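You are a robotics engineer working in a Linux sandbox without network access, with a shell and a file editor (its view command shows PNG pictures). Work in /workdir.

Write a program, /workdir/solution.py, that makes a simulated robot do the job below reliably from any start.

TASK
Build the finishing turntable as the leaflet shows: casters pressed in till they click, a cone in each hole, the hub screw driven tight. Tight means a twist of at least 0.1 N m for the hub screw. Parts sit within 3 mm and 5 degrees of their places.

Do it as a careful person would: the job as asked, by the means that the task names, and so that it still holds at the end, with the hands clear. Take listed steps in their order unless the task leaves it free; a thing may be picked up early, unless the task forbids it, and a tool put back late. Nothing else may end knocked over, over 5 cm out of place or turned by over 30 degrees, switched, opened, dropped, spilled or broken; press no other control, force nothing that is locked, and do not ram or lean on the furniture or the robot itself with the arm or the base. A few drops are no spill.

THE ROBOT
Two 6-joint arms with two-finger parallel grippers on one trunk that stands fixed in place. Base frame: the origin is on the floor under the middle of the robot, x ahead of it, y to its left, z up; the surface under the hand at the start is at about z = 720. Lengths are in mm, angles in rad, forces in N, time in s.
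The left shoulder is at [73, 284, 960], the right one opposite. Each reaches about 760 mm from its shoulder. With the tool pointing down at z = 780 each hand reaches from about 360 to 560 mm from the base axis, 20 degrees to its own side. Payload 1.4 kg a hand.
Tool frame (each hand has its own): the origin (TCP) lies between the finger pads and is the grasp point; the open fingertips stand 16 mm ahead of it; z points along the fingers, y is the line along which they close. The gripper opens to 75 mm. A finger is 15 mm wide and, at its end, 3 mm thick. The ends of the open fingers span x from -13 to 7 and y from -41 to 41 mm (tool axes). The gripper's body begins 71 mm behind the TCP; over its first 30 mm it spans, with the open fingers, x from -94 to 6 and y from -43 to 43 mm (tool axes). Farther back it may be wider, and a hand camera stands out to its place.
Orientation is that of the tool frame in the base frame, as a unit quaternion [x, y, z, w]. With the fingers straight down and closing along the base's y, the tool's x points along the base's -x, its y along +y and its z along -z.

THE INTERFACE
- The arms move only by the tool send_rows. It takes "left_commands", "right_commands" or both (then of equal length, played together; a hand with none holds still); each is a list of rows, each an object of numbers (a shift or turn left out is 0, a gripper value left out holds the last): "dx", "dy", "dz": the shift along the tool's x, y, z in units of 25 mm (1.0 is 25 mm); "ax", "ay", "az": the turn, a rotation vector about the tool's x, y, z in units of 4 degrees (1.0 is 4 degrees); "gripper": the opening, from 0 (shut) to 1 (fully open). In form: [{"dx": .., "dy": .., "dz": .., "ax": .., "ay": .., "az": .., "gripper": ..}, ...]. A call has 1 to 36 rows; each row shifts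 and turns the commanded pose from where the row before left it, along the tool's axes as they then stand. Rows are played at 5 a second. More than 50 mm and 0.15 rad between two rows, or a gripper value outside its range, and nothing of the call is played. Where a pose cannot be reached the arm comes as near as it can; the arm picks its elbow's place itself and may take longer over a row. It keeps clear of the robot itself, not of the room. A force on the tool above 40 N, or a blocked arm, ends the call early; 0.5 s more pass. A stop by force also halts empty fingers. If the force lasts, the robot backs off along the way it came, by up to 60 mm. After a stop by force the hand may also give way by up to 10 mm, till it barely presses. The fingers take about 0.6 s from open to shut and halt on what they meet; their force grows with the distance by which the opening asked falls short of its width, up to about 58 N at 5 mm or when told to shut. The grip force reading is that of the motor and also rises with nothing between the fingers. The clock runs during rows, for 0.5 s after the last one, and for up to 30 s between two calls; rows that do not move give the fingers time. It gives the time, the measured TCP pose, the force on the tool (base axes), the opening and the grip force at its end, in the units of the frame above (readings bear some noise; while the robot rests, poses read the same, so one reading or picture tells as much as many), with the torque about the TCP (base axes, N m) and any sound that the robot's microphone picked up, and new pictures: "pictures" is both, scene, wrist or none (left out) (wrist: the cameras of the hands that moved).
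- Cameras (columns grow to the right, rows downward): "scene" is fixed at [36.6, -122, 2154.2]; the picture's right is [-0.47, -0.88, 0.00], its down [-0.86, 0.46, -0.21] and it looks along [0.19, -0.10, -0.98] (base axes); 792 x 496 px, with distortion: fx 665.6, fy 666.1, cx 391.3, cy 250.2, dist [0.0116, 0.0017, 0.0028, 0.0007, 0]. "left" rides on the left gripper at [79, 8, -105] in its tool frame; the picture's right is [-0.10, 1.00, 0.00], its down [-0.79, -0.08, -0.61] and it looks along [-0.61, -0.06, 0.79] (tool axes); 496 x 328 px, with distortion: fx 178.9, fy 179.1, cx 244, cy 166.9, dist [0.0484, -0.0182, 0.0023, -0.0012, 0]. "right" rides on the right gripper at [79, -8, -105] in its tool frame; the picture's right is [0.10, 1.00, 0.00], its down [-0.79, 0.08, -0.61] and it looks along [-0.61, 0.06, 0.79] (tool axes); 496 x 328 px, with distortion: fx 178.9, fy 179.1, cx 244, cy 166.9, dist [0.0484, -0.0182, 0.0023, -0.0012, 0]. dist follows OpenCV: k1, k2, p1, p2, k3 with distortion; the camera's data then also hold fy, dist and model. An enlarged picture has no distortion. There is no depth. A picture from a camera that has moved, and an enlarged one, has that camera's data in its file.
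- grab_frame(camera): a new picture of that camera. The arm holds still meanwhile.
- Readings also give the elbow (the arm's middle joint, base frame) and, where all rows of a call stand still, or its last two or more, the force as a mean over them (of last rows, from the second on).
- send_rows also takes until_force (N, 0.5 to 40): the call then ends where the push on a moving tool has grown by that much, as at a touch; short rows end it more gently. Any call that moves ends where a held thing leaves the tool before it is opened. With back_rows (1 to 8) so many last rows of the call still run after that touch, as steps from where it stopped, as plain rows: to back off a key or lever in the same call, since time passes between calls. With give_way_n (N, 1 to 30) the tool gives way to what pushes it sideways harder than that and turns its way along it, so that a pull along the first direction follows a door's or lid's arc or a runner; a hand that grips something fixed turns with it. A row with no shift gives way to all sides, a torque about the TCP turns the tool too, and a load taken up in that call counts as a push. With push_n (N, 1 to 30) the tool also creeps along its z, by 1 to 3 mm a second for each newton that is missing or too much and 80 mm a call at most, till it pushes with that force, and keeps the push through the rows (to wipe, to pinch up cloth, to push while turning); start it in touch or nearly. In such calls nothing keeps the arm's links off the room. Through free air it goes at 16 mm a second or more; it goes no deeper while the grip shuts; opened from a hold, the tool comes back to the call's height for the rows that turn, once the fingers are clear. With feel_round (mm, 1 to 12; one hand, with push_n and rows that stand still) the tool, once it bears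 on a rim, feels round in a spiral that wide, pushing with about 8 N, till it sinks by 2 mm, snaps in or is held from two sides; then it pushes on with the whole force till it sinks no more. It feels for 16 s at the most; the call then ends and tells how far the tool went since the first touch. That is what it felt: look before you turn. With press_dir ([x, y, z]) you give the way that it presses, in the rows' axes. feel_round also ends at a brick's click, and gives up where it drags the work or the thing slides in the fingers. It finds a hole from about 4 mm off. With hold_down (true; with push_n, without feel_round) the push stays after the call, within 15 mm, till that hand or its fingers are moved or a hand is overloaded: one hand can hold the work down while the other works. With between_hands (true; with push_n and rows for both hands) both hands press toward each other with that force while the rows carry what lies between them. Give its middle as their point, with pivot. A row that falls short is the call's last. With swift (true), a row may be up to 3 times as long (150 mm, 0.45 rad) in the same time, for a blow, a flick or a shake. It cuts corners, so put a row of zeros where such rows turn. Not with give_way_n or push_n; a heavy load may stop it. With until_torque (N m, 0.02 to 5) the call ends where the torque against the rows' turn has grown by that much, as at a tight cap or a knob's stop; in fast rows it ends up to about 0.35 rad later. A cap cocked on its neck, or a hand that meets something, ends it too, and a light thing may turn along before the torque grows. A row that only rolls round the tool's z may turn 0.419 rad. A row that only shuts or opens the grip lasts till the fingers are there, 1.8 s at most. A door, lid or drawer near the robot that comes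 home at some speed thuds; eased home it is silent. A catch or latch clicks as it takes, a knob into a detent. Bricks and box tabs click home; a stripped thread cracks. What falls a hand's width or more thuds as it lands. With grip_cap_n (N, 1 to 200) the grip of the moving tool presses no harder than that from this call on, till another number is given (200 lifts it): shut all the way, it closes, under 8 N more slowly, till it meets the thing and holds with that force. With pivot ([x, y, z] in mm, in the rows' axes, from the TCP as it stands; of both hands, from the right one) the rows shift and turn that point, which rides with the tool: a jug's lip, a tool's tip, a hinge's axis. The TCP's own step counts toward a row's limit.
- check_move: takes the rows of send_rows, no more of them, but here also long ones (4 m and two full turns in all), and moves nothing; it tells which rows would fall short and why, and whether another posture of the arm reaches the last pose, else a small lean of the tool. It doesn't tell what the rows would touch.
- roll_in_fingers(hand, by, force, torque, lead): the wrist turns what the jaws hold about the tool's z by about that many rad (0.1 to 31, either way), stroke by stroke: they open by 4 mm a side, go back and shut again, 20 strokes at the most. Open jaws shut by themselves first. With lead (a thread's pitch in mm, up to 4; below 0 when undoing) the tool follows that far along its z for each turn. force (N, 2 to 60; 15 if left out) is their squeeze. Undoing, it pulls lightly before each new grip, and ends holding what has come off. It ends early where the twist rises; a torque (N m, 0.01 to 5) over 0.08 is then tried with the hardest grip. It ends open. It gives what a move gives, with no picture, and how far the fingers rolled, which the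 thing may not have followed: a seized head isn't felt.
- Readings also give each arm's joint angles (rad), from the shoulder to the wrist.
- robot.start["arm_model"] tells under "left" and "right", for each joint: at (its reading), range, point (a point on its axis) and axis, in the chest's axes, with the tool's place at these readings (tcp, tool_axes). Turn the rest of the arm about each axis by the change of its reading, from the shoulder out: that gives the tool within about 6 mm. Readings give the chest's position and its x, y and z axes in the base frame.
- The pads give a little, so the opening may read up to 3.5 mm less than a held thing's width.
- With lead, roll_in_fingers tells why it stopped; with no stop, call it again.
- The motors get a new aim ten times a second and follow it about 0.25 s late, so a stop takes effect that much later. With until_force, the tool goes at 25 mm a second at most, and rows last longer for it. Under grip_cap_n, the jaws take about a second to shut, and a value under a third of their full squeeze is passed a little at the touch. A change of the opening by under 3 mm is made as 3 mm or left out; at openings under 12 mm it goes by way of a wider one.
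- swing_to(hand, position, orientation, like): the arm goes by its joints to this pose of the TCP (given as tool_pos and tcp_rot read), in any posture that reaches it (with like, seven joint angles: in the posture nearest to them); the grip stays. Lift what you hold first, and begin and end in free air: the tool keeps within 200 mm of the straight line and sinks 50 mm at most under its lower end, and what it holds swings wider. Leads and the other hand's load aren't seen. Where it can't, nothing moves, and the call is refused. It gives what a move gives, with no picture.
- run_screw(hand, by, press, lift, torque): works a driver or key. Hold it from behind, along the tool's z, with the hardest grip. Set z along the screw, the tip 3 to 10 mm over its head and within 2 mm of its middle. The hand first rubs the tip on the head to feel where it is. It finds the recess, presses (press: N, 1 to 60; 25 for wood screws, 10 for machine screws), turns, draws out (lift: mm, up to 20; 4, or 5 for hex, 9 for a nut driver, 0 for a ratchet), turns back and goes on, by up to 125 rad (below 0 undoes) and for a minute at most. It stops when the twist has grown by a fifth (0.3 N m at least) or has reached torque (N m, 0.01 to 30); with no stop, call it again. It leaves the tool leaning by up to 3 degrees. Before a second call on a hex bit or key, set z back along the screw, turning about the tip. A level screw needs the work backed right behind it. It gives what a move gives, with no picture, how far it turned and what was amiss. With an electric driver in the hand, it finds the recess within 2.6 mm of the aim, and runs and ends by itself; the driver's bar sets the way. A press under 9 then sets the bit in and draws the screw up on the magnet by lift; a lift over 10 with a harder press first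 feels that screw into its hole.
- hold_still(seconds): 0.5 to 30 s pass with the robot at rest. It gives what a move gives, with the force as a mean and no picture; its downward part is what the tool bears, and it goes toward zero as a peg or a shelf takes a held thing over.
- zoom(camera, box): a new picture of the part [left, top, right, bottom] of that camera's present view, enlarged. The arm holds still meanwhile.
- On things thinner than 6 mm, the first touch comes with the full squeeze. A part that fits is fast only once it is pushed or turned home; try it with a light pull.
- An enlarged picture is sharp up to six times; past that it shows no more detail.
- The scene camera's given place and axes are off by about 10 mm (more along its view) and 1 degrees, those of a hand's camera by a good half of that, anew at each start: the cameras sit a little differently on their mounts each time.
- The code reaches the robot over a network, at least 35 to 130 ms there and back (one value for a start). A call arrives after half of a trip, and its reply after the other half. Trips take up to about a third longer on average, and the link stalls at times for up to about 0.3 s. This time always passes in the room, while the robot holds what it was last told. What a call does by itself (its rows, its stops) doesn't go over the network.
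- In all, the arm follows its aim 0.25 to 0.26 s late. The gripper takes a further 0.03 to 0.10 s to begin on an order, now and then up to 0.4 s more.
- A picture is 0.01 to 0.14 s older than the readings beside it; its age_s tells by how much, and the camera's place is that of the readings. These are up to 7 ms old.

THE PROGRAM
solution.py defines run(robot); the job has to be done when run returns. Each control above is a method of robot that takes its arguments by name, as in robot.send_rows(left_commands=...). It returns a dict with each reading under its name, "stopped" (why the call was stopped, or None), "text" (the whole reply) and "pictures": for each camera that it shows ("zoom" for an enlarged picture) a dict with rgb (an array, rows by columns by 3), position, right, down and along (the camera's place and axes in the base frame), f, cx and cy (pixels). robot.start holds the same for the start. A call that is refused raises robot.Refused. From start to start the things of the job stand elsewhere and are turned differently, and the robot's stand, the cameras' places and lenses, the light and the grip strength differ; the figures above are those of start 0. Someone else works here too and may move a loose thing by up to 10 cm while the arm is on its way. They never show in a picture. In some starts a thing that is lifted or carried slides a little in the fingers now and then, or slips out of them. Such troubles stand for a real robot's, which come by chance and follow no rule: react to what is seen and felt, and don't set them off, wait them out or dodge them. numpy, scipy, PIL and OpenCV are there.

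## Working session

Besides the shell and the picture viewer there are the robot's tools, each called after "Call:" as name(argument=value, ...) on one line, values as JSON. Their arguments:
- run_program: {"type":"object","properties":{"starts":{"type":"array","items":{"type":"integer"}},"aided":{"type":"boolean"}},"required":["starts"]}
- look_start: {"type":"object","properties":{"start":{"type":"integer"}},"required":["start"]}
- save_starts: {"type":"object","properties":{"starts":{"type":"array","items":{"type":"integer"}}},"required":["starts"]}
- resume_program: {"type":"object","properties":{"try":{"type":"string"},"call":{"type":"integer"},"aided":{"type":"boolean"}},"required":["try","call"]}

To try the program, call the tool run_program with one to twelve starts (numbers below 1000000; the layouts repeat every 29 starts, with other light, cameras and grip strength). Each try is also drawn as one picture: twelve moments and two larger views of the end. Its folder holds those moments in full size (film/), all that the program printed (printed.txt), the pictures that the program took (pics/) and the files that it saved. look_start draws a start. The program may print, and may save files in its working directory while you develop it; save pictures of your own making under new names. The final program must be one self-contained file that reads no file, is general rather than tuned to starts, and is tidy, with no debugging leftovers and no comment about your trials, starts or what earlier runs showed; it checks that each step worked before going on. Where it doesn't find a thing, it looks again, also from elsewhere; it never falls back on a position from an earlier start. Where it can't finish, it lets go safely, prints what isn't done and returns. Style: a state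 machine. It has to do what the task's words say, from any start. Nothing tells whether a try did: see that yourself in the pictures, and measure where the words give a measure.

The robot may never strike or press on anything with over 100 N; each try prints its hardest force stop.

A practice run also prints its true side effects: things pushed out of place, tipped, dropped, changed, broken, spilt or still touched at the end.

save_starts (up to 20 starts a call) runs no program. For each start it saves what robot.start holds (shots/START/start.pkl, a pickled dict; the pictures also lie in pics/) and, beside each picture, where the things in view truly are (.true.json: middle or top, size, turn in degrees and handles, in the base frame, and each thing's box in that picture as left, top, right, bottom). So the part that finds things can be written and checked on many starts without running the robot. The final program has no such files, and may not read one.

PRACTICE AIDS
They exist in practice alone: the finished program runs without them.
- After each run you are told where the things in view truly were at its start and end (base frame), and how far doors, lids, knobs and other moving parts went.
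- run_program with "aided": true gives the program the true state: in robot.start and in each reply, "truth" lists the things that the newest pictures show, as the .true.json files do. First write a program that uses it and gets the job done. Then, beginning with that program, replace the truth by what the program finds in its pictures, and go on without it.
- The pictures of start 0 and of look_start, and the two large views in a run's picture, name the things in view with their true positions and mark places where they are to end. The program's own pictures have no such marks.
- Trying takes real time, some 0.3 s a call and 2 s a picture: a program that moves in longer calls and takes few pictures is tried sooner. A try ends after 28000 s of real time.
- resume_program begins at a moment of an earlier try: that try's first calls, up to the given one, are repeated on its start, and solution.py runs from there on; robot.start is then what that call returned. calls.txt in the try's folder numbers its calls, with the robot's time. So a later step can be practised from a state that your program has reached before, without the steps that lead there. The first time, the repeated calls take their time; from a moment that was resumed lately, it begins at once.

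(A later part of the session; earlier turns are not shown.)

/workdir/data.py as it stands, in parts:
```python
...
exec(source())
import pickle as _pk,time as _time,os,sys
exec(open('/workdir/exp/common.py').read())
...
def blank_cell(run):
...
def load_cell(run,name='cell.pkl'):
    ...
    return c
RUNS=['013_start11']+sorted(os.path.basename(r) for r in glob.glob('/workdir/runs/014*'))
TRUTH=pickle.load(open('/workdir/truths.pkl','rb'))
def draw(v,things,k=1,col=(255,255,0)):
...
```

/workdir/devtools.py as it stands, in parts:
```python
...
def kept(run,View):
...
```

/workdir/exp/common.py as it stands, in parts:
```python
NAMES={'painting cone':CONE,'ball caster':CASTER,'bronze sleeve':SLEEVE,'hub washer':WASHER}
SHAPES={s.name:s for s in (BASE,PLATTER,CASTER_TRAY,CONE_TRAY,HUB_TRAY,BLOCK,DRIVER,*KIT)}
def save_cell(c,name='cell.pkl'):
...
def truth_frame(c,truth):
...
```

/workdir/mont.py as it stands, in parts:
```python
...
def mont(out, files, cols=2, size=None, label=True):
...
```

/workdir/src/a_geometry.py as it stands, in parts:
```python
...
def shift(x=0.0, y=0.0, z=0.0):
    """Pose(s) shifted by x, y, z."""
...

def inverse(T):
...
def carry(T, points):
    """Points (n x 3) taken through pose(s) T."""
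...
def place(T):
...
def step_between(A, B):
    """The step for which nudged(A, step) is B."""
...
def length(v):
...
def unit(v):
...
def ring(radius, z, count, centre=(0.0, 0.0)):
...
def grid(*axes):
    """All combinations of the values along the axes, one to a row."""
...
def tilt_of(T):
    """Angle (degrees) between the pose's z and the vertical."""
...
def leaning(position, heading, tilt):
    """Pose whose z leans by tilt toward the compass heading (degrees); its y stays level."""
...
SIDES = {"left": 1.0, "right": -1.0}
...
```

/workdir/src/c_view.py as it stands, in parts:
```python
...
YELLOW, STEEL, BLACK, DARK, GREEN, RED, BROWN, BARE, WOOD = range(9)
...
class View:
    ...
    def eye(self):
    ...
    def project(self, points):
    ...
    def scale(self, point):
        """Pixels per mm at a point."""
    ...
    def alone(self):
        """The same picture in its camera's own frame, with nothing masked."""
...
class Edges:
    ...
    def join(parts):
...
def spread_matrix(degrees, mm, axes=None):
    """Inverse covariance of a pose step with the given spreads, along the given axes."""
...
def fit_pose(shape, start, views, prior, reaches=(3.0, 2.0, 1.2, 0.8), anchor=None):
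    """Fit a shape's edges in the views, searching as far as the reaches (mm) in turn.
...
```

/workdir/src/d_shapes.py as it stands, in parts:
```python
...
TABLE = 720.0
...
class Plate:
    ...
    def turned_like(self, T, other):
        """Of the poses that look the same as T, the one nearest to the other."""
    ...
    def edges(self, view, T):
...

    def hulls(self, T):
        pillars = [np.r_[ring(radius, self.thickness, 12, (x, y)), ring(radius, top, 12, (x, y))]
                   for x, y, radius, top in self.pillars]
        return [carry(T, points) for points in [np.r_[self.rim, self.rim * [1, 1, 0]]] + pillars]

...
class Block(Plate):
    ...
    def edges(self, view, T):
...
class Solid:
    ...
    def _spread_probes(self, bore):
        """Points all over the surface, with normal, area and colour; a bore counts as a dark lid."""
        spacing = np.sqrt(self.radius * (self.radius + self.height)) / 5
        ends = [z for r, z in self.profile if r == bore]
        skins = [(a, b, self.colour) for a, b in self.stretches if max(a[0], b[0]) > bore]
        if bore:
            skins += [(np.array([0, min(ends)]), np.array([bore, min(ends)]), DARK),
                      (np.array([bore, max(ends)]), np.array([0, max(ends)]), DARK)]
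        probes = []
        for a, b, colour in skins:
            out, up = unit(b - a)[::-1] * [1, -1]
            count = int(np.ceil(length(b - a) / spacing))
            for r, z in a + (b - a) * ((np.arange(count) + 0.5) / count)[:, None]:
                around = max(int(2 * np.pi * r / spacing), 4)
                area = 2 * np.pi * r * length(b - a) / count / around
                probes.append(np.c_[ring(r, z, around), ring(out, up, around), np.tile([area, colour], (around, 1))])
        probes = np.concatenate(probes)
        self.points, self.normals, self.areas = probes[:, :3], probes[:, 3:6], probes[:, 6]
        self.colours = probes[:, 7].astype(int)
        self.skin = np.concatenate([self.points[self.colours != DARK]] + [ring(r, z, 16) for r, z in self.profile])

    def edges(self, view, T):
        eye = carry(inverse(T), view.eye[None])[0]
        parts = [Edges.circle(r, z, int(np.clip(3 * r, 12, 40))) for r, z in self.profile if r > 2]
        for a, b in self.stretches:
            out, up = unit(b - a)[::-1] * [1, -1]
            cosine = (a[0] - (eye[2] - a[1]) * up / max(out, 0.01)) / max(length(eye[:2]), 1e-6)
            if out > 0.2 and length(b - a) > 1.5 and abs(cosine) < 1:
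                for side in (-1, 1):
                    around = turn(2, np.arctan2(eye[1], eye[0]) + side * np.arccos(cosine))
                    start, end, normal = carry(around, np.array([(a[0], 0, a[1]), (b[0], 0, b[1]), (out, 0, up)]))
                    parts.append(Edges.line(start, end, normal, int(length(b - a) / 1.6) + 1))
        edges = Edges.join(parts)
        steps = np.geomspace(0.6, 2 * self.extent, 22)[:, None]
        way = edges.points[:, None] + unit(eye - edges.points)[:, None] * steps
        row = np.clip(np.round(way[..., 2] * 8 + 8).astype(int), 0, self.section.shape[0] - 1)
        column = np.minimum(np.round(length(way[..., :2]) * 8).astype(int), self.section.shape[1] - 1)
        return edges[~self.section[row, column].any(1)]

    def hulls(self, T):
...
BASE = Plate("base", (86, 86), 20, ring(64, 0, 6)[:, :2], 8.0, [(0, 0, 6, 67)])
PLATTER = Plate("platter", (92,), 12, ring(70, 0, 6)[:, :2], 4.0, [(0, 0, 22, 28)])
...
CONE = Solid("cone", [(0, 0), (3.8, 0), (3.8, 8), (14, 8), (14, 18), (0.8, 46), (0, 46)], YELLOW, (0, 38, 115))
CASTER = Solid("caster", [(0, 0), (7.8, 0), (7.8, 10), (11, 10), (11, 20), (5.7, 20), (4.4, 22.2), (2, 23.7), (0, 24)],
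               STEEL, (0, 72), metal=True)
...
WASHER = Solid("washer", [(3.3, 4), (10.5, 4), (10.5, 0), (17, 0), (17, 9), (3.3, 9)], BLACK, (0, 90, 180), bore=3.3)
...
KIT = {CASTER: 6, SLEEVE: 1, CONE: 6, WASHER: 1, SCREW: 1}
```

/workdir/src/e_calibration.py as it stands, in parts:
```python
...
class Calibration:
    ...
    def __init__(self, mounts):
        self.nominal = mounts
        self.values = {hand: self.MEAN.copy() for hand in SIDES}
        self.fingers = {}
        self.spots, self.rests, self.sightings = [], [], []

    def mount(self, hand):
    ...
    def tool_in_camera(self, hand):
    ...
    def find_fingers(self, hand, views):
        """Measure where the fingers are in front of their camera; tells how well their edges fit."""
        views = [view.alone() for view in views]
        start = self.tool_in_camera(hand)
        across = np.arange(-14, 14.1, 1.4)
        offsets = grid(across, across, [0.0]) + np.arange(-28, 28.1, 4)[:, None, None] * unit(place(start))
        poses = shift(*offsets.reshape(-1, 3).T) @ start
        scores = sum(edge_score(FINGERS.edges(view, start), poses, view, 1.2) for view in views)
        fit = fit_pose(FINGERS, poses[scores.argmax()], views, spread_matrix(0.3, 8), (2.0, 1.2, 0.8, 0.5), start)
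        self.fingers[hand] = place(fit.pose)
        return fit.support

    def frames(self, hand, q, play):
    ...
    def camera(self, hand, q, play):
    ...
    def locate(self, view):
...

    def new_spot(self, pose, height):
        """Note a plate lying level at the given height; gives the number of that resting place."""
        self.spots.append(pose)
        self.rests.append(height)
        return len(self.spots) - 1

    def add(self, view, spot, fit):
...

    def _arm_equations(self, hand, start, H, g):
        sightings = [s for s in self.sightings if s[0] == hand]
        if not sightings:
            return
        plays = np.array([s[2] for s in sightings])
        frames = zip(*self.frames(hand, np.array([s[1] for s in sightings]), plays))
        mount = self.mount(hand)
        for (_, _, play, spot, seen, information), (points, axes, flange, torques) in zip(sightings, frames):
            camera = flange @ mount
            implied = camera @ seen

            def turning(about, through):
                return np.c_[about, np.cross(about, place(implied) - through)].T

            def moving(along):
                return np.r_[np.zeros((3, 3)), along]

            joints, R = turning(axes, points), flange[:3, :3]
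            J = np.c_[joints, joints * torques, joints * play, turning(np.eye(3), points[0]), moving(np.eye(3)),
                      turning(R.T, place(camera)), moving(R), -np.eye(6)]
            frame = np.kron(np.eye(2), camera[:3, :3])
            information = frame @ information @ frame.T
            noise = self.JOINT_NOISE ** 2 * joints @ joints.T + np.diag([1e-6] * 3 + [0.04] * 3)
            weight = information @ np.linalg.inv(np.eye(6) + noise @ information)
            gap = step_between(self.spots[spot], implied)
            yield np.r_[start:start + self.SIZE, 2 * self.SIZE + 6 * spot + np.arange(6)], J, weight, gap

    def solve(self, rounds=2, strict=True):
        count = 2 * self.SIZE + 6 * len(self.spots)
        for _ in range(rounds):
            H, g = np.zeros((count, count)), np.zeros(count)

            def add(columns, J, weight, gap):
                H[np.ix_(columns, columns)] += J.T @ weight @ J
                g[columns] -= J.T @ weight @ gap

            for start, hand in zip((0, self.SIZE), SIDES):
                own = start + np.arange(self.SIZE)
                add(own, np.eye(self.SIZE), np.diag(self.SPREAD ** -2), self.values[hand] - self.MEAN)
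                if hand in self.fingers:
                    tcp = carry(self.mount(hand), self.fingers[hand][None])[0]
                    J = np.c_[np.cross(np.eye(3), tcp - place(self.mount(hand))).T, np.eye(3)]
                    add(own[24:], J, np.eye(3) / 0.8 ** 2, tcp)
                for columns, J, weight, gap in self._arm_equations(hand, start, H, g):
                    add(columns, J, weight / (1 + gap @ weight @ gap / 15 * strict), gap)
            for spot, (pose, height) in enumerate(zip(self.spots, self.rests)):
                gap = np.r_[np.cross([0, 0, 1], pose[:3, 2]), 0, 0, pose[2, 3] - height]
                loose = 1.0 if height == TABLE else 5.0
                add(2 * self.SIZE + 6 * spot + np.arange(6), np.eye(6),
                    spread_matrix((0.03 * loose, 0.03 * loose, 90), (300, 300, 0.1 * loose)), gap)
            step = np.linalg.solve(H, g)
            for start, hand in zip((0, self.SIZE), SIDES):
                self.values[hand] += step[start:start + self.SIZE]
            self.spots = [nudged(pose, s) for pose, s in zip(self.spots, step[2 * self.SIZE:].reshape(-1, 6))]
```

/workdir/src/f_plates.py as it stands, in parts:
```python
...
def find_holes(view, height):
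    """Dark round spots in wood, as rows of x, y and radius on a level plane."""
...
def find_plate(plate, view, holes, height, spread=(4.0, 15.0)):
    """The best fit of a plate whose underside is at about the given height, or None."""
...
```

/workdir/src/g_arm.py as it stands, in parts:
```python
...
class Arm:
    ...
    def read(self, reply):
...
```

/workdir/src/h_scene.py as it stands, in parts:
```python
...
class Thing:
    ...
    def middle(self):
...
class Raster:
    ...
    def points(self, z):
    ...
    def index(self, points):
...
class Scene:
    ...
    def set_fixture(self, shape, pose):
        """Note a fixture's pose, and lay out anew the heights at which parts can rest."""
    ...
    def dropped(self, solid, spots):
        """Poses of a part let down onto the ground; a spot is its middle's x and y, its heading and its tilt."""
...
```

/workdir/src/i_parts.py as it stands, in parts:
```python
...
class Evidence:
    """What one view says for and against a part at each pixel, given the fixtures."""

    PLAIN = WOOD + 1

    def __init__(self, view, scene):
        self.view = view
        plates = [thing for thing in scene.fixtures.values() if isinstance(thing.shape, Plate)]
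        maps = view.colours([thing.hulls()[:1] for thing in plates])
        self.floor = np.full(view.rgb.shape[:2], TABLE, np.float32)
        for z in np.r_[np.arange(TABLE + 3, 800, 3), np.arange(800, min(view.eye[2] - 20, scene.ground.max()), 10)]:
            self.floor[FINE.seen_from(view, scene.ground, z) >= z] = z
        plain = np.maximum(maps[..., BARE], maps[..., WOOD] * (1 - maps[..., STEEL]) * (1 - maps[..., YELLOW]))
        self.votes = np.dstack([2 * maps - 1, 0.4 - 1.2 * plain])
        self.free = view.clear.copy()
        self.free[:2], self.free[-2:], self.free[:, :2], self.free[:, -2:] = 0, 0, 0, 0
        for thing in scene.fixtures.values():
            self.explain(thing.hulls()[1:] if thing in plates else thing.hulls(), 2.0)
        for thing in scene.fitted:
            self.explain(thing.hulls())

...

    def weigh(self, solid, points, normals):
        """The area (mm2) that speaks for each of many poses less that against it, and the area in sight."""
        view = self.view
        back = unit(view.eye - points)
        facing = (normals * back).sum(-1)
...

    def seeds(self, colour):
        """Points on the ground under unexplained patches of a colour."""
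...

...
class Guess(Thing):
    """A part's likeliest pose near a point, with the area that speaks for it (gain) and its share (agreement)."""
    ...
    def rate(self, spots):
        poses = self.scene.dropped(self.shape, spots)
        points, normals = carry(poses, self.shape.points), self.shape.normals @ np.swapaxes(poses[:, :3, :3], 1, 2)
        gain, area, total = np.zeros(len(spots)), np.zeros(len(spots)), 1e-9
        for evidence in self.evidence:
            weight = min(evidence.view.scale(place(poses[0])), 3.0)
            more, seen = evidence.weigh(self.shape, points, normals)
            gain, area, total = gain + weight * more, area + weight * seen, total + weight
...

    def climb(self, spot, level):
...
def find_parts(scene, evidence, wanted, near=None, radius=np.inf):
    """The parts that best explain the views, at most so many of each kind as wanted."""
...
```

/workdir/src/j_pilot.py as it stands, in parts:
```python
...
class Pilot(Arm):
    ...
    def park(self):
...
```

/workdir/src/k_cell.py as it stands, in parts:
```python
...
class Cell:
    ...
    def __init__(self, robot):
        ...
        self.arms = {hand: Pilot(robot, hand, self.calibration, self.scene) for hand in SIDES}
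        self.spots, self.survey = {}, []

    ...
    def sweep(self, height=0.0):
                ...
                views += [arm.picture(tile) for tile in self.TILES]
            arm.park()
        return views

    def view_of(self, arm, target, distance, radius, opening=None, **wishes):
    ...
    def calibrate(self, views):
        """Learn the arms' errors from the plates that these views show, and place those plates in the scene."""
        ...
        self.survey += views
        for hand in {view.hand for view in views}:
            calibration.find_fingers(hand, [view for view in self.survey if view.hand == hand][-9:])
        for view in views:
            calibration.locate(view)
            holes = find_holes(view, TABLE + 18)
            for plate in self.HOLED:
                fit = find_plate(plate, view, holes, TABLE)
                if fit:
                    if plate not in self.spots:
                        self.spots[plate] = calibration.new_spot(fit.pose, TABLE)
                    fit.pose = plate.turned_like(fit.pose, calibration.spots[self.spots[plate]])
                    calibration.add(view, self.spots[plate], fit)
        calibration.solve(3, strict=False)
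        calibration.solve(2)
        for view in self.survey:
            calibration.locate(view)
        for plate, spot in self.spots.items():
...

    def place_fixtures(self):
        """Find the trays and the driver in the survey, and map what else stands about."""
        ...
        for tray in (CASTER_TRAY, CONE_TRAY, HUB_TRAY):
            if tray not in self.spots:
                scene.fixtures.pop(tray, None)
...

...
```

```bash
cd /workdir && python - <<'E'
s=open('/workdir/src/e_calibration.py').read()
s=s.replace('''        self.spots, self.rests, self.sightings = [], [], []
''','''        self.spots, self.sightings, self.latest = [], [], {}
''')
s=s.replace('''        """Measure where the fingers are in front of their camera; tells how well their edges fit."""
        views = [view.alone() for view in views]
        start = self.tool_in_camera(hand)
''','''        """Measure where the fingers are in front of their camera; tells whether their edges were found."""
        views = [view.alone() for view in views]
        start = inverse(self.mount(hand))
''')
s=s.replace('''        self.fingers[hand] = place(fit.pose)
        return fit.support
''','''        if fit.support > 0.55:
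            self.fingers[hand] = place(fit.pose)
        return fit.support > 0.55
''')
a=s.index('    def new_spot'); b=s.index('    def _arm_equations')
s=s[:a]+'''    def add(self, view, plate, fit):
        """Note a sighting of a plate that lies on the table."""
        if plate not in self.latest:
            self.latest[plate] = len(self.spots)
            self.spots.append(fit.pose)
        spot = self.spots[self.latest[plate]]
        pose, frame = plate.turned_like(fit.pose, spot), np.kron(np.eye(2), view.pose[:3, :3])
        if length(step_between(spot, pose)[:3]) < 0.8:
            self.sightings.append([view.hand, view.q, view.play, self.latest[plate], inverse(view.pose) @ pose,
                                   frame.T @ fit.information @ frame])

    def split_moved(self):
        """Give a plate a new resting place if its sightings jump at some time; tells whether one did."""
        for plate, spot in self.latest.items():
            own = [s for s in self.sightings if s[3] == spot]
            poses = np.array([self.camera(*s[:3]) @ s[4] for s in own])
            jumps = length(np.diff(place(poses), axis=0))
            if len(own) > 1 and jumps.max() > 14:
                self.latest[plate] = len(self.spots)
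                self.spots.append(poses[-1])
                for sighting in own[jumps.argmax() + 1:]:
                    sighting[3] = self.latest[plate]
                return True
        return False

'''+s[b:]
s=s.replace('def _arm_equations(self, hand, start, H, g):','def _arm_equations(self, hand, start):').replace('self._arm_equations(hand, start, H, g)','self._arm_equations(hand, start)')
s=s.replace('''    def solve(self, rounds=2, strict=True):
        count = 2 * self.SIZE + 6 * len(self.spots)
        for _ in range(rounds):
''','''    def solve(self):
        count = 2 * self.SIZE + 6 * len(self.spots)
        for strictness in (0, 0, 0.01, 0.1, 1, 1):
''').replace('/ 15 * strict)','/ 15 * strictness)')
a=s.index('            for spot, (pose, height) in enumerate'); b=s.index('            step = np.linalg.solve(H, g)')
s=s[:a]+'''            for spot, pose in enumerate(self.spots):
                gap = np.r_[np.cross([0, 0, 1], pose[:3, 2]), 0, 0, pose[2, 3] - TABLE]
                add(2 * self.SIZE + 6 * spot + np.arange(6), np.eye(6), spread_matrix((0.03, 0.03, 90), (300, 300, 0.1)), gap)
'''+s[b:]
s=s.rstrip('\n')+'''
        if self.split_moved():
            self.solve()
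'''
open('/workdir/src/e_calibration.py','w').write(s)
s=open('/workdir/src/k_cell.py').read()
s=s.replace('''        self.spots, self.survey = {}, []''','''        self.survey = []''')
a=s.index('        for hand in {view.hand for view in views}'); b=s.index('    def place_fixtures')
s=s[:a]+'''        for view in views:
            calibration.locate(view)
            holes = find_holes(view, TABLE + 18)
            for plate in self.HOLED:
                fit = find_plate(plate, view, holes, TABLE)
                if fit:
                    calibration.add(view, plate, fit)
        calibration.solve()
        for view in self.survey:
            calibration.locate(view)
        for plate, spot in calibration.latest.items():
            self.scene.set_fixture(plate, calibration.spots[spot])

'''+s[b:]
s=s.replace('if tray not in self.spots:','if tray not in self.calibration.latest:')
s=s.replace('''            arm.park()
            self.calibrate(views)''','''            arm.park()
            self.calibration.find_fingers(arm.hand, views)
            self.calibrate(views)''')
open('/workdir/src/k_cell.py','w').write(s)
E
cat > t7.py <<'E'
from data import *
for run in RUNS[int(sys.argv[1])::2]:
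    c=blank_cell(run); cal=c.calibration; V=[v for v in kept(run,View) if v.tag=='survey']
    for v in V: cal.locate(v)
    c.calibrate(V[:24]); ok=[]
    for h in SIDES:
        W=[v for v in V[24:] if v.hand==h]; ok.append(cal.find_fingers(h,W)); c.calibrate(W)
    c.place_fixtures()
    G=np.array([step_between(cal.spots[s],cal.camera(h,q,pl)@Z) for h,q,pl,s,Z,I in cal.sightings])
    print(run,ok,''.join(h[0]+str(s) for h,q,pl,s,Z,I in cal.sightings),np.degrees(G[:,:3]).std(0),G[:,3:].std(0),[s for s in('hub tray','driver','caster tray','cone tray') if SHAPES[s] not in c.scene.fixtures],c.scene.wall)
    save_cell(c,f'runs/{run}/cell.pkl')
E
(python t7.py 0 & python t7.py 1; wait)
```

```text
014_start0 [True, True] l0l1r2r1r3r0r3r0r1r2l1l1l2l1l1l2l3r1r1r1r1 [0.42 0.33 0.08] [0.46 0.5  0.62] [] -779.0
014_start17 [True, True] l0l1r2r3r0r1l0l2l0l0l0r0r0r2r0r0 [0.11 0.11 0.06] [0.24 0.43 0.48] [] -851.0
014_start2 [True, True] l0l1l0l2l3r3r0r2r2r0r2r0r3l0l0l0l0r0r0r0r0 [0.22 0.56 0.05] [0.51 0.35 0.49] [] -483.0
014_start25 [True, True] l0l1r2r3r0r1r0r3r2l0l0l0l3l0r0r0r2r0r0 [0.31 0.51 0.17] [0.56 0.63 0.94] [] -771.0
014_start4 [True, True] l0l1l0l2r2r0r0r2r2r0r2r3l0l2l0l0l0r0r0r2r0r0 [0.12 0.09 0.1 ] [0.22 0.51 0.34] [] -675.0
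013_start11 [True, True] l0l1l0l2l0l3l1r3r2r2r0r2r0r3l0l0l0l0r0r0r0r0 [0.09 0.15 0.09] [0.47 0.31 0.47] [] -475.0
014_start14 [True, True] l0l1l0l0l2l3r0r2r2r0l0l0l0l0r0r0r0r0 [0.17 0.16 0.08] [0.58 0.63 1.01] [] -523.0
014_start18 [True, True] l0l1l0l1l0l2l1l3r3r2r0r3r0r2r2r0r2r0r3l0l0l0l3l0r0r0r2r0r0 [0.32 0.6  0.15] [0.57 0.58 0.52] ['hub tray'] -631.0
014_start22 [True, True] l0l1l2l1l0l3r3r0r1r1r0r1r0r3l0l0l0l0r0r0r4r4 [0.16 0.22 0.07] [0.31 0.29 0.42] [] -483.0
014_start26 [True, True] l0l1l2l0l3r3r0r2r0r2r0r3l0l0l3l0l0r0r0r0r0 [0.13 0.14 0.05] [0.32 0.38 0.35] [] -483.0
014_start9 [True, True] l0l0l1l0r2r3r0r0r3r0r0r2r3r2l0l0l2l0l0l2r0r0r0r0 [0.11 0.24 0.12] [0.45 0.69 0.8 ] [] -679.0
```

```bash
cd /workdir && cat > t8.py <<'E'
from data import *
def truth_things(c,run):
    n=int(run.split('start')[1])%29; tr=TRUTH[n]; cal=c.calibration; t={t['name']:t for t in tr}
    P=place(c.scene.fixtures[PLATTER].pose); B=c.scene.fixtures[BASE].pose
    if n==22: F=shift(P[0]-t['turntable platter']['centre'][0],P[1]-t['turntable platter']['centre'][1])
    else: F=truth_frame(c,tr)
    out=[]
    for t in tr:
        if t['name'] in NAMES:
            s=NAMES[t['name']]; p=carry(F,np.array([t['centre']]))[0]; th=Thing(s,leaning(p,0,t['tilt'])@shift(z=-s.height/2)); th.t=t; out.append(th)
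    return out
def crop(v,things,P,r=45,size=200):
    k=size/(2*r*v.scale(P)); im=draw(v,things,k); u=v.project(P)*k
    return cv2.getRectSubPix(im,(size,size),(float(u[0]),float(u[1])))
if __name__=='__main__':
  ims=[]
  for run in RUNS:
    c=load_cell(run); sc=c.scene; V=[v for v in kept(run,View) if v.tag=='close']; TT=truth_things(c,run)
    for v in V: c.calibration.locate(v)
    groups={}
    for v in V: groups.setdefault(tuple(v.more['at']),[]).append(v)
    for W in groups.values():
        P=W[0].more['at']; th=min((t for t in TT if t.shape.name==W[0].more['name']),key=lambda t:length(t.middle-P))
        if length(th.middle-P)>25: continue
        t0=_time.time(); parts=find_parts(sc,[Evidence(v,sc) for v in W],KIT,th.middle,30); dt=_time.time()-t0
        p=min(parts,key=lambda p:length(p.middle-th.middle),default=None)
        bad=p is None or p.shape is not th.shape or length(p.middle-th.middle)>5 or (abs(tilt_of(p.pose)-th.t['tilt'])>8 and not(p.shape is WASHER and abs(180-tilt_of(p.pose)-th.t['tilt'])<8))
        if bad or len(sys.argv)>1: print(run,th.shape.name,th.t['tilt'],'->',p and f'{p.shape.name} t{tilt_of(p.pose):.0f} {p.middle-th.middle} a={p.agreement:.2f}',len(parts),f'{dt:.1f}s')
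        if bad: ims+=[crop(v,parts,th.middle) for v in W]
  mont('view/a.png',ims[:40],8,(200,200))
E
time python t8.py
```

```text
Traceback (most recent call last):
  File "/workdir/t8.py", line 25, in <module>
    t0=_time.time(); parts=find_parts(sc,[Evidence(v,sc) for v in W],KIT,th.middle,30); dt=_time.time()-t0
       ^^^^^
NameError: name '_time' is not defined

real	0m0.844s
user	0m0.906s
sys	0m0.095s
```

View /workdir/view/a.png

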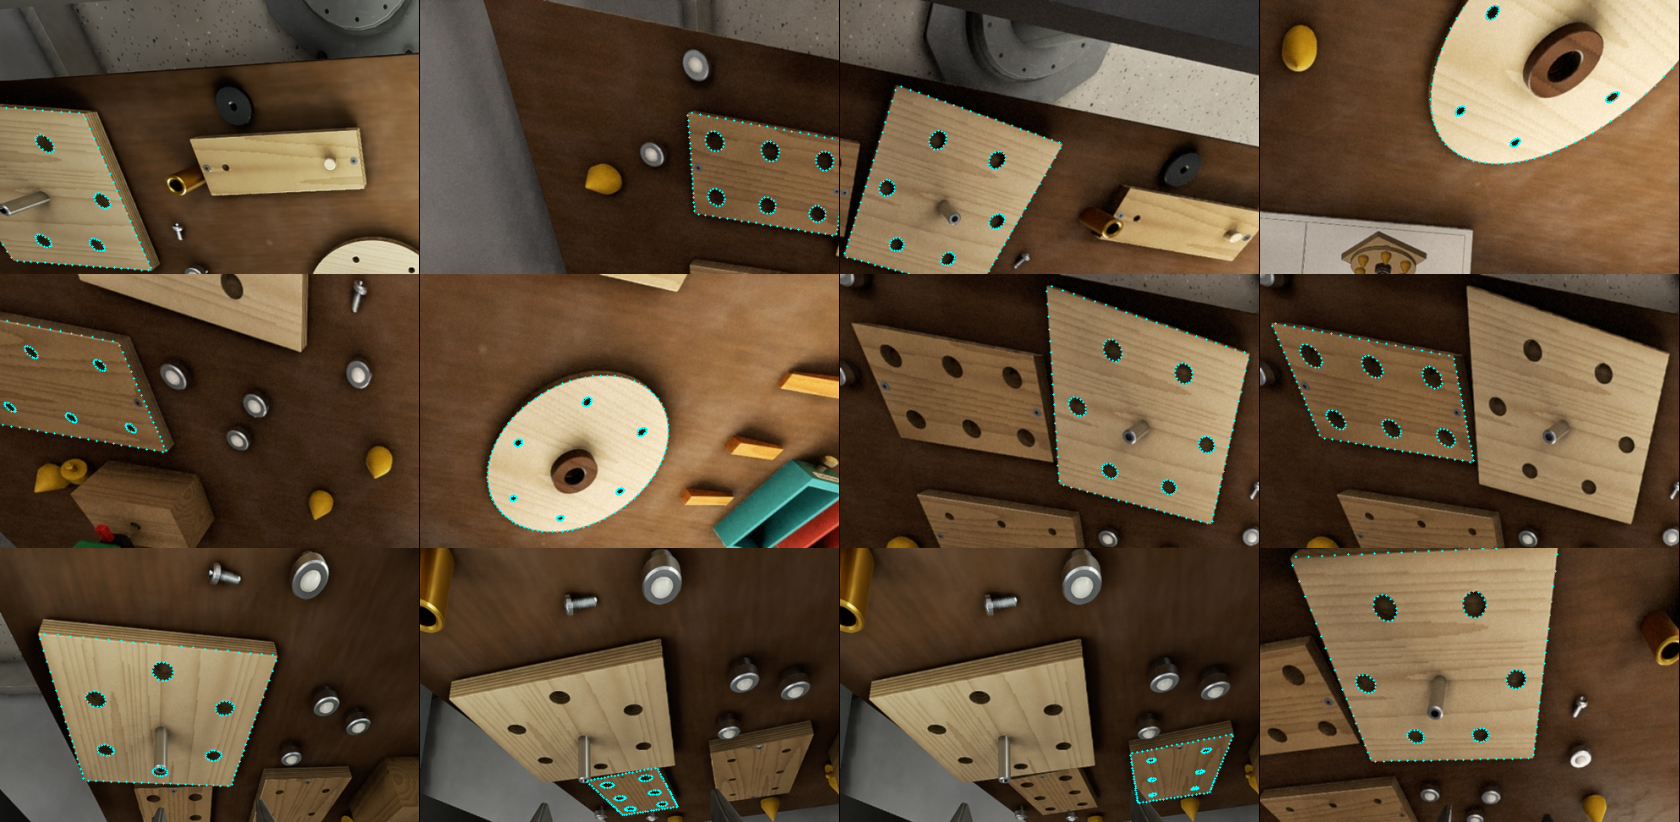

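```bash
cd /workdir && sed -i 's/import pickle as _pk,time as _time,os,sys/import pickle as _pk,time as _time,os,sys,time/' data.py && sed -i 's/_time\./time./g' t8.py && time python t8.py
```

```text
013_start11 washer 42 -> washer t134 [1.29 3.62 5.19] a=0.71 1 1.0s
013_start11 cone 0 -> None 0 0.5s
014_start0 caster 0 -> None 0 0.4s
014_start14 washer 0 -> washer t0 [ 3.89 -3.74  0.5 ] a=0.83 1 0.4s
014_start14 caster 0 -> screw t180 [ 5.69  3.83 -2.  ] a=0.15 1 0.6s
014_start17 cone 115 -> cone t115 [ 8.42 -6.14  0.58] a=0.72 1 0.5s
014_start17 caster 0 -> caster t138 [1.16 0.15 1.31] a=0.49 1 1.1s
014_start18 cone 0 -> cone t115 [  5.98   1.47 -12.42] a=0.76 1 0.4s
014_start18 caster 0 -> caster t72 [ 6.18 -1.86 -0.87] a=0.20 1 0.7s
014_start2 sleeve 90 -> None 0 0.6s
014_start2 cone 0 -> cone t115 [  7.83 -10.97 -12.42] a=0.78 1 0.7s
014_start2 caster 0 -> caster t0 [-6.6 -0.3  0. ] a=0.52 1 0.7s
014_start2 caster 0 -> caster t72 [ 0.77 -1.8  -0.87] a=0.20 1 0.5s
014_start22 caster 0 -> caster t0 [-4.46  3.39  0.  ] a=0.40 1 0.7s
014_start22 caster 0 -> None 0 0.5s
014_start25 cone 0 -> cone t115 [ -1.74  -6.16 -12.42] a=0.78 1 0.4s
014_start25 cone 0 -> cone t115 [  7.11   4.34 -12.42] a=0.85 1 0.9s
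014_start25 cone 63 -> cone t115 [ 7.56 -1.45 -8.42] a=0.72 1 0.8s
014_start25 caster 0 -> caster t72 [-3.66 -2.21 -0.87] a=0.41 1 0.6s
014_start26 cone 0 -> cone t115 [  7.36  -5.43 -12.42] a=0.73 1 0.3s
014_start26 caster 0 -> caster t72 [ 4.39  1.55 -0.87] a=0.40 1 0.6s
014_start4 cone 0 -> cone t115 [  7.47  -4.16 -12.42] a=0.78 1 0.5s
014_start4 cone 0 -> None 0 0.5s
real	0m35.407s
user	0m35.296s
sys	0m0.256s
```

View /workdir/view/a.png

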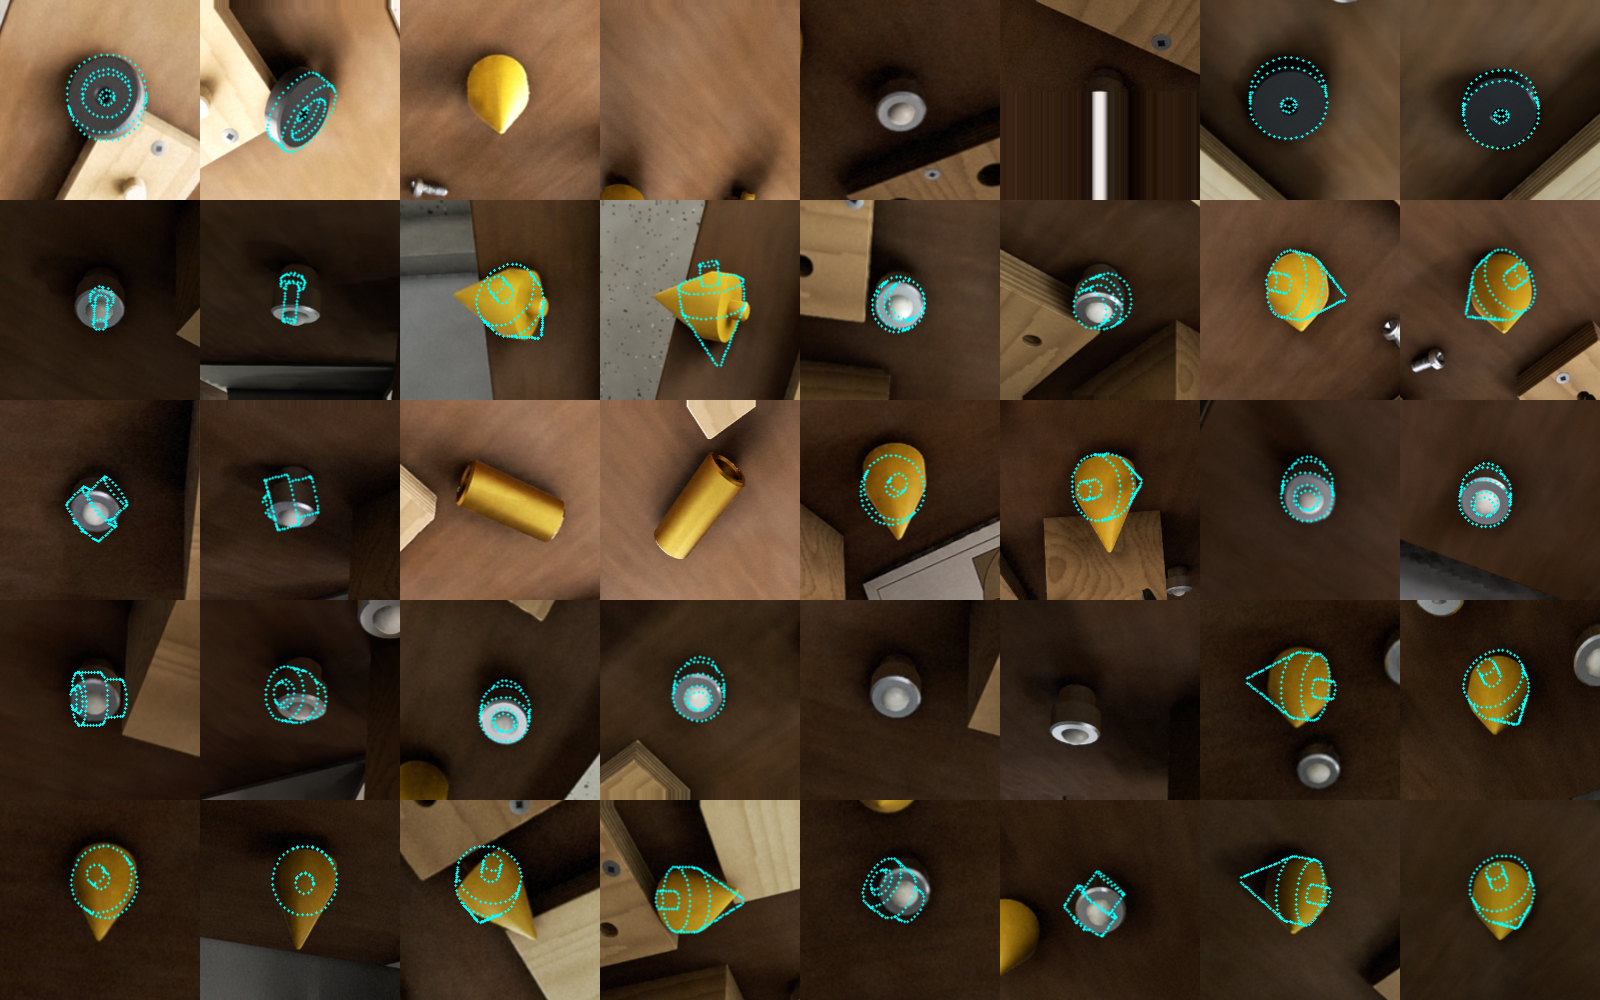

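```bash
cd /workdir && python - <<'E'
s=open('/workdir/src/d_shapes.py').read()
s=s.replace('''        self.skin = np.concatenate([self.points[self.colours != DARK]] + [ring(r, z, 16) for r, z in self.profile])
''','''        self.skin = np.concatenate([self.points[self.colours != DARK]] + [ring(r, z, 16) for r, z in self.profile])
        directions = leaning(np.zeros(3), *grid(np.arange(0, 360, 15), np.arange(0, 181, 5)).T)[:, None, :3, 2]
        self.unhidden = ~self.hides(self.points + 0.3 * self.normals, directions).reshape(24, 37, -1)

    def hides(self, points, directions):
        """Whether the part itself lies in the way from points on it along directions."""
        hidden = False
        for step in np.geomspace(0.6, 2 * self.extent, 22):
            way = points + step * directions
            row = np.clip(np.round(way[..., 2] * 8 + 8).astype(int), 0, self.section.shape[0] - 1)
            column = np.minimum(np.round(np.hypot(way[..., 0], way[..., 1]) * 8).astype(int), self.section.shape[1] - 1)
            hidden = hidden | (self.section[row, column] > 0)
        return hidden

    def areas_seen(self, eyes):
        """The probes' areas, or zero where the part hides them from the eyes (in its own axes)."""
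        toward = unit(eyes - self.middle)
        heading, tilt = np.degrees([np.arctan2(toward[:, 1], toward[:, 0]), np.arccos(np.clip(toward[:, 2], -1, 1))])
        return self.areas * self.unhidden[np.rint(heading / 15).astype(int) % 24, np.rint(tilt / 5).astype(int)]
''')
a=s.index('        steps = np.geomspace(0.6, 2 * self.extent, 22)[:, None]'); b=s.index('    def hulls(self, T):\n        return [carry(T, self.hull)]')
s=s[:a]+'''        return edges[~self.hides(edges.points, unit(eye - edges.points))]

'''+s[b:]
open('/workdir/src/d_shapes.py','w').write(s)
s=open('/workdir/src/i_parts.py').read()
a=s.index('    def weigh(self'); b=s.index('    def seeds(self')
s=s[:a]+'''    def weigh(self, solid, poses):
        """The area (mm2) that speaks for each of many poses less that against it, and the area that tells."""
        view = self.view
        eyes = carry(inverse(poses), view.eye[None])[:, 0]
        back = unit(eyes - solid.middle)
        facing = back @ solid.normals.T
        local = carry(inverse(view.pose) @ poses, solid.points)
        uv = local[..., :2] * (view.focal / np.maximum(local[..., 2:], 1)) + view.centre
        column, row = np.moveaxis(np.clip(uv + 0.5, 0, view.size - 1).astype(int), -1, 0)
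        height = poses[:, 2, :3] @ solid.points.T + poses[:, 2, 3:]
        weight = np.maximum(facing, 0) * solid.areas_seen(eyes) * self.free[row, column] * (height > self.floor[row, column] - 2)
        votes = self.votes[row, column, solid.colours]
        if solid.metal:
            mirrored = 2 * facing * (poses[:, 2, :3] @ solid.normals.T) - (poses[:, 2, :3] * back).sum(1)[:, None]
            dim, odd = (mirrored < 0.2) & (solid.colours != DARK), self.votes[row, column, self.ODD]
            votes = np.where(dim, np.maximum(odd, 0.5 * votes) / 0.4, np.maximum(votes, 2 * odd - 0.9))
            weight = weight * np.where(dim, 0.4, 1)
        return (weight * votes).sum(-1), weight.sum(-1)

'''+s[b:]
s=s.replace('    PLAIN = WOOD + 1','    ODD = WOOD + 1').replace('0.4 - 1.2 * plain','0.3 - 0.4 * plain')
s=s.replace('''        points, normals = carry(poses, self.shape.points), self.shape.normals @ np.swapaxes(poses[:, :3, :3], 1, 2)
''','').replace('evidence.weigh(self.shape, points, normals)','evidence.weigh(self.shape, poses)')
open('/workdir/src/i_parts.py','w').write(s)
E
time python t8.py
```

```text
013_start11 washer 42 -> washer t127 [0.79 3.12 3.82] a=0.67 1 0.8s
013_start11 cone 0 -> None 0 0.6s
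014_start14 washer 0 -> washer t180 [ 3.39 -4.24  0.5 ] a=0.78 1 0.3s
014_start14 caster 72 -> caster t0 [-4.32  0.6   1.  ] a=0.80 1 0.5s
014_start17 cone 115 -> cone t0 [ 5.42 -1.14 13.  ] a=0.79 1 0.4s
014_start17 caster 0 -> caster t72 [ 3.16  0.65 -0.87] a=0.64 1 0.6s
014_start18 washer 0 -> washer t180 [ 3.79 -3.5   0.5 ] a=0.66 1 0.3s
014_start2 cone 0 -> cone t115 [  8.33  -8.97 -12.42] a=0.75 1 0.4s
014_start2 caster 0 -> caster t0 [-6.6 -0.3  0. ] a=0.81 1 0.4s
014_start2 caster 0 -> caster t0 [-4.73 -3.8   0.  ] a=0.58 1 0.3s
014_start22 caster 0 -> caster t0 [-5.52  3.75  0.  ] a=0.76 1 0.4s
014_start22 caster 0 -> caster t72 [-2.75 -4.37 -0.87] a=0.22 1 0.3s
014_start25 cone 0 -> cone t115 [  7.61   3.84 -12.42] a=0.81 1 0.5s
014_start25 cone 63 -> cone t115 [ 8.06 -2.95 -8.42] a=0.69 1 0.4s
014_start25 caster 0 -> caster t72 [-3.66 -1.71 -0.87] a=0.69 1 0.3s
014_start4 cone 0 -> None 0 0.3s
real	0m25.242s
user	0m25.162s
sys	0m0.236s
```

View /workdir/view/a.png

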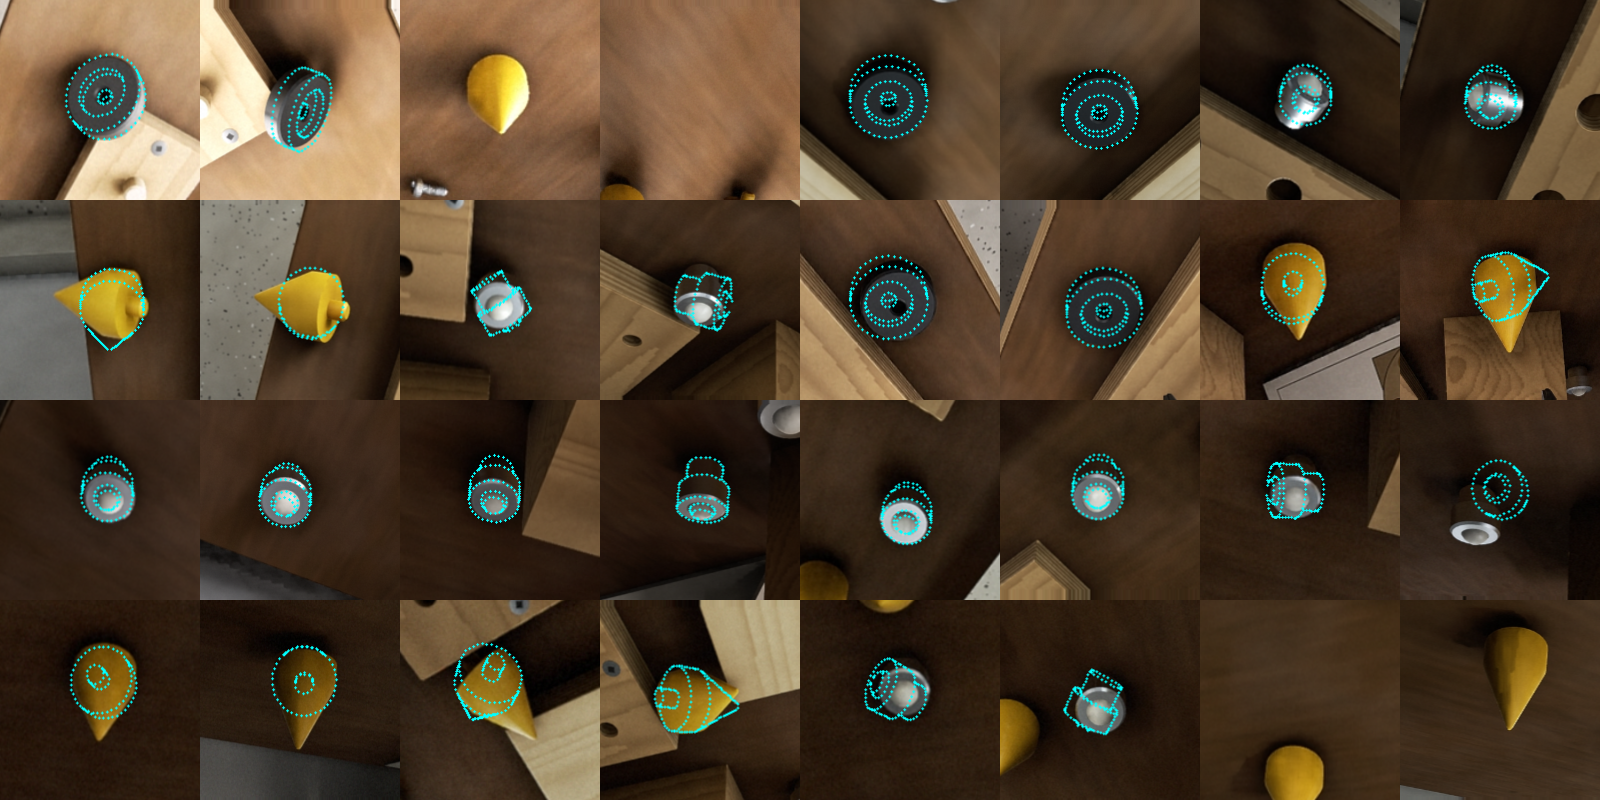

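```bash
cd /workdir && cat > t9.py <<'E'
from t8 import *
for s in (CONE,CASTER):
    out=[]
    for t in (0,30,60,90,120,150,180):
        d=np.array([[np.sin(np.radians(t)),0,np.cos(np.radians(t))]]); a=(np.maximum(d@s.normals.T,0)*s.areas_seen(d*1000)).sum()
        P=np.concatenate([ring(r,z,60) for r,z in s.profile]); u=np.c_[P[:,1],P@[np.cos(np.radians(t)),0,-np.sin(np.radians(t))]].reshape(-1,60,2)
        m=np.zeros((500,500),np.uint8)
        for A,B in zip(u,np.roll(u,1,0)): cv2.fillConvexPoly(m,cv2.convexHull((np.r_[A,B]*5+250).astype(np.int32)),1)
        out.append((round(a),m.sum()//25))
    print(s.name,len(s.points),[(int(a),int(b)) for a,b in out])
for run in RUNS:
    c=load_cell(run); sc=c.scene; V=[v for v in kept(run,View) if v.tag=='close']; TT=truth_things(c,run); o=[]
    for v in V: c.calibration.locate(v)
    groups={}
    for v in V: groups.setdefault(tuple(v.more['at']),[]).append(v)
    for W in groups.values():
        P=W[0].more['at']; th=min((t for t in TT if t.shape.name==W[0].more['name']),key=lambda t:length(t.middle-P))
        if th.t['tilt']>2 or len(W)<2: continue
        ps=[]
        for v in W:
            g=Guess.__new__(Guess); g.shape,g.scene,g.evidence=th.shape,sc,[Evidence(v,sc)]
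            sp=np.c_[th.middle[:2]+grid(*[np.arange(-16,17,2)]*2),np.zeros((289,2))]; sp=g.climb(sp[g.rate(sp)[0].argmax()],True)[1]
            f=fit_pose(th.shape,sc.dropped(th.shape,sp[None])[0],[v],spread_matrix(.05,(9,9,.05)),(2,1.2,.8)); ps.append(place(f.pose)[:2])
        o.append(f'{W[0].hand[0]}{th.shape.name[:2]} {length(ps[0]-ps[1]):.1f}')
    print(run,*o)
E
python t9.py
```

```text
cone 111 [(616, 621), (692, 699), (790, 791), (734, 767), (778, 791), (685, 699), (616, 621)]
caster 158 [(380, 384), (472, 471), (501, 493), (404, 417), (488, 493), (472, 471), (380, 384)]
013_start11 lsl 1.1 lco 45.7 rca 1.7
014_start0 rsl 1.5 rwa 8.7 rco 1.6 rco 10.4 rca 11.2
014_start14 lsl 1.4 lwa 1.5 lco 2.2 rca 3.6
014_start17 rsl 1.2 rwa 1.6 rco 0.7 rca 2.0
014_start18 lwa 3.1 lco 1.6 rca 3.2 rca 2.2
014_start2 lwa 1.6 lco 8.1 rca 0.1 rca 1.9
014_start22 lsl 0.5 lwa 1.5 lco 1.7 rca 1.4 rca 33.9
014_start25 rsl 3.7 rco 1.2 rco 1.3 rca 8.3
014_start26 lsl 0.3 lwa 1.2 rco 2.3 rco 0.2 rco 0.5 rca 1.1 rca 3.0
014_start4 lsl 0.4 rwa 2.0 rco 2.2 rco 54.3 rca 0.4
014_start9 lsl 0.8 rwa 1.3 rco 1.6 rca 1.8
```

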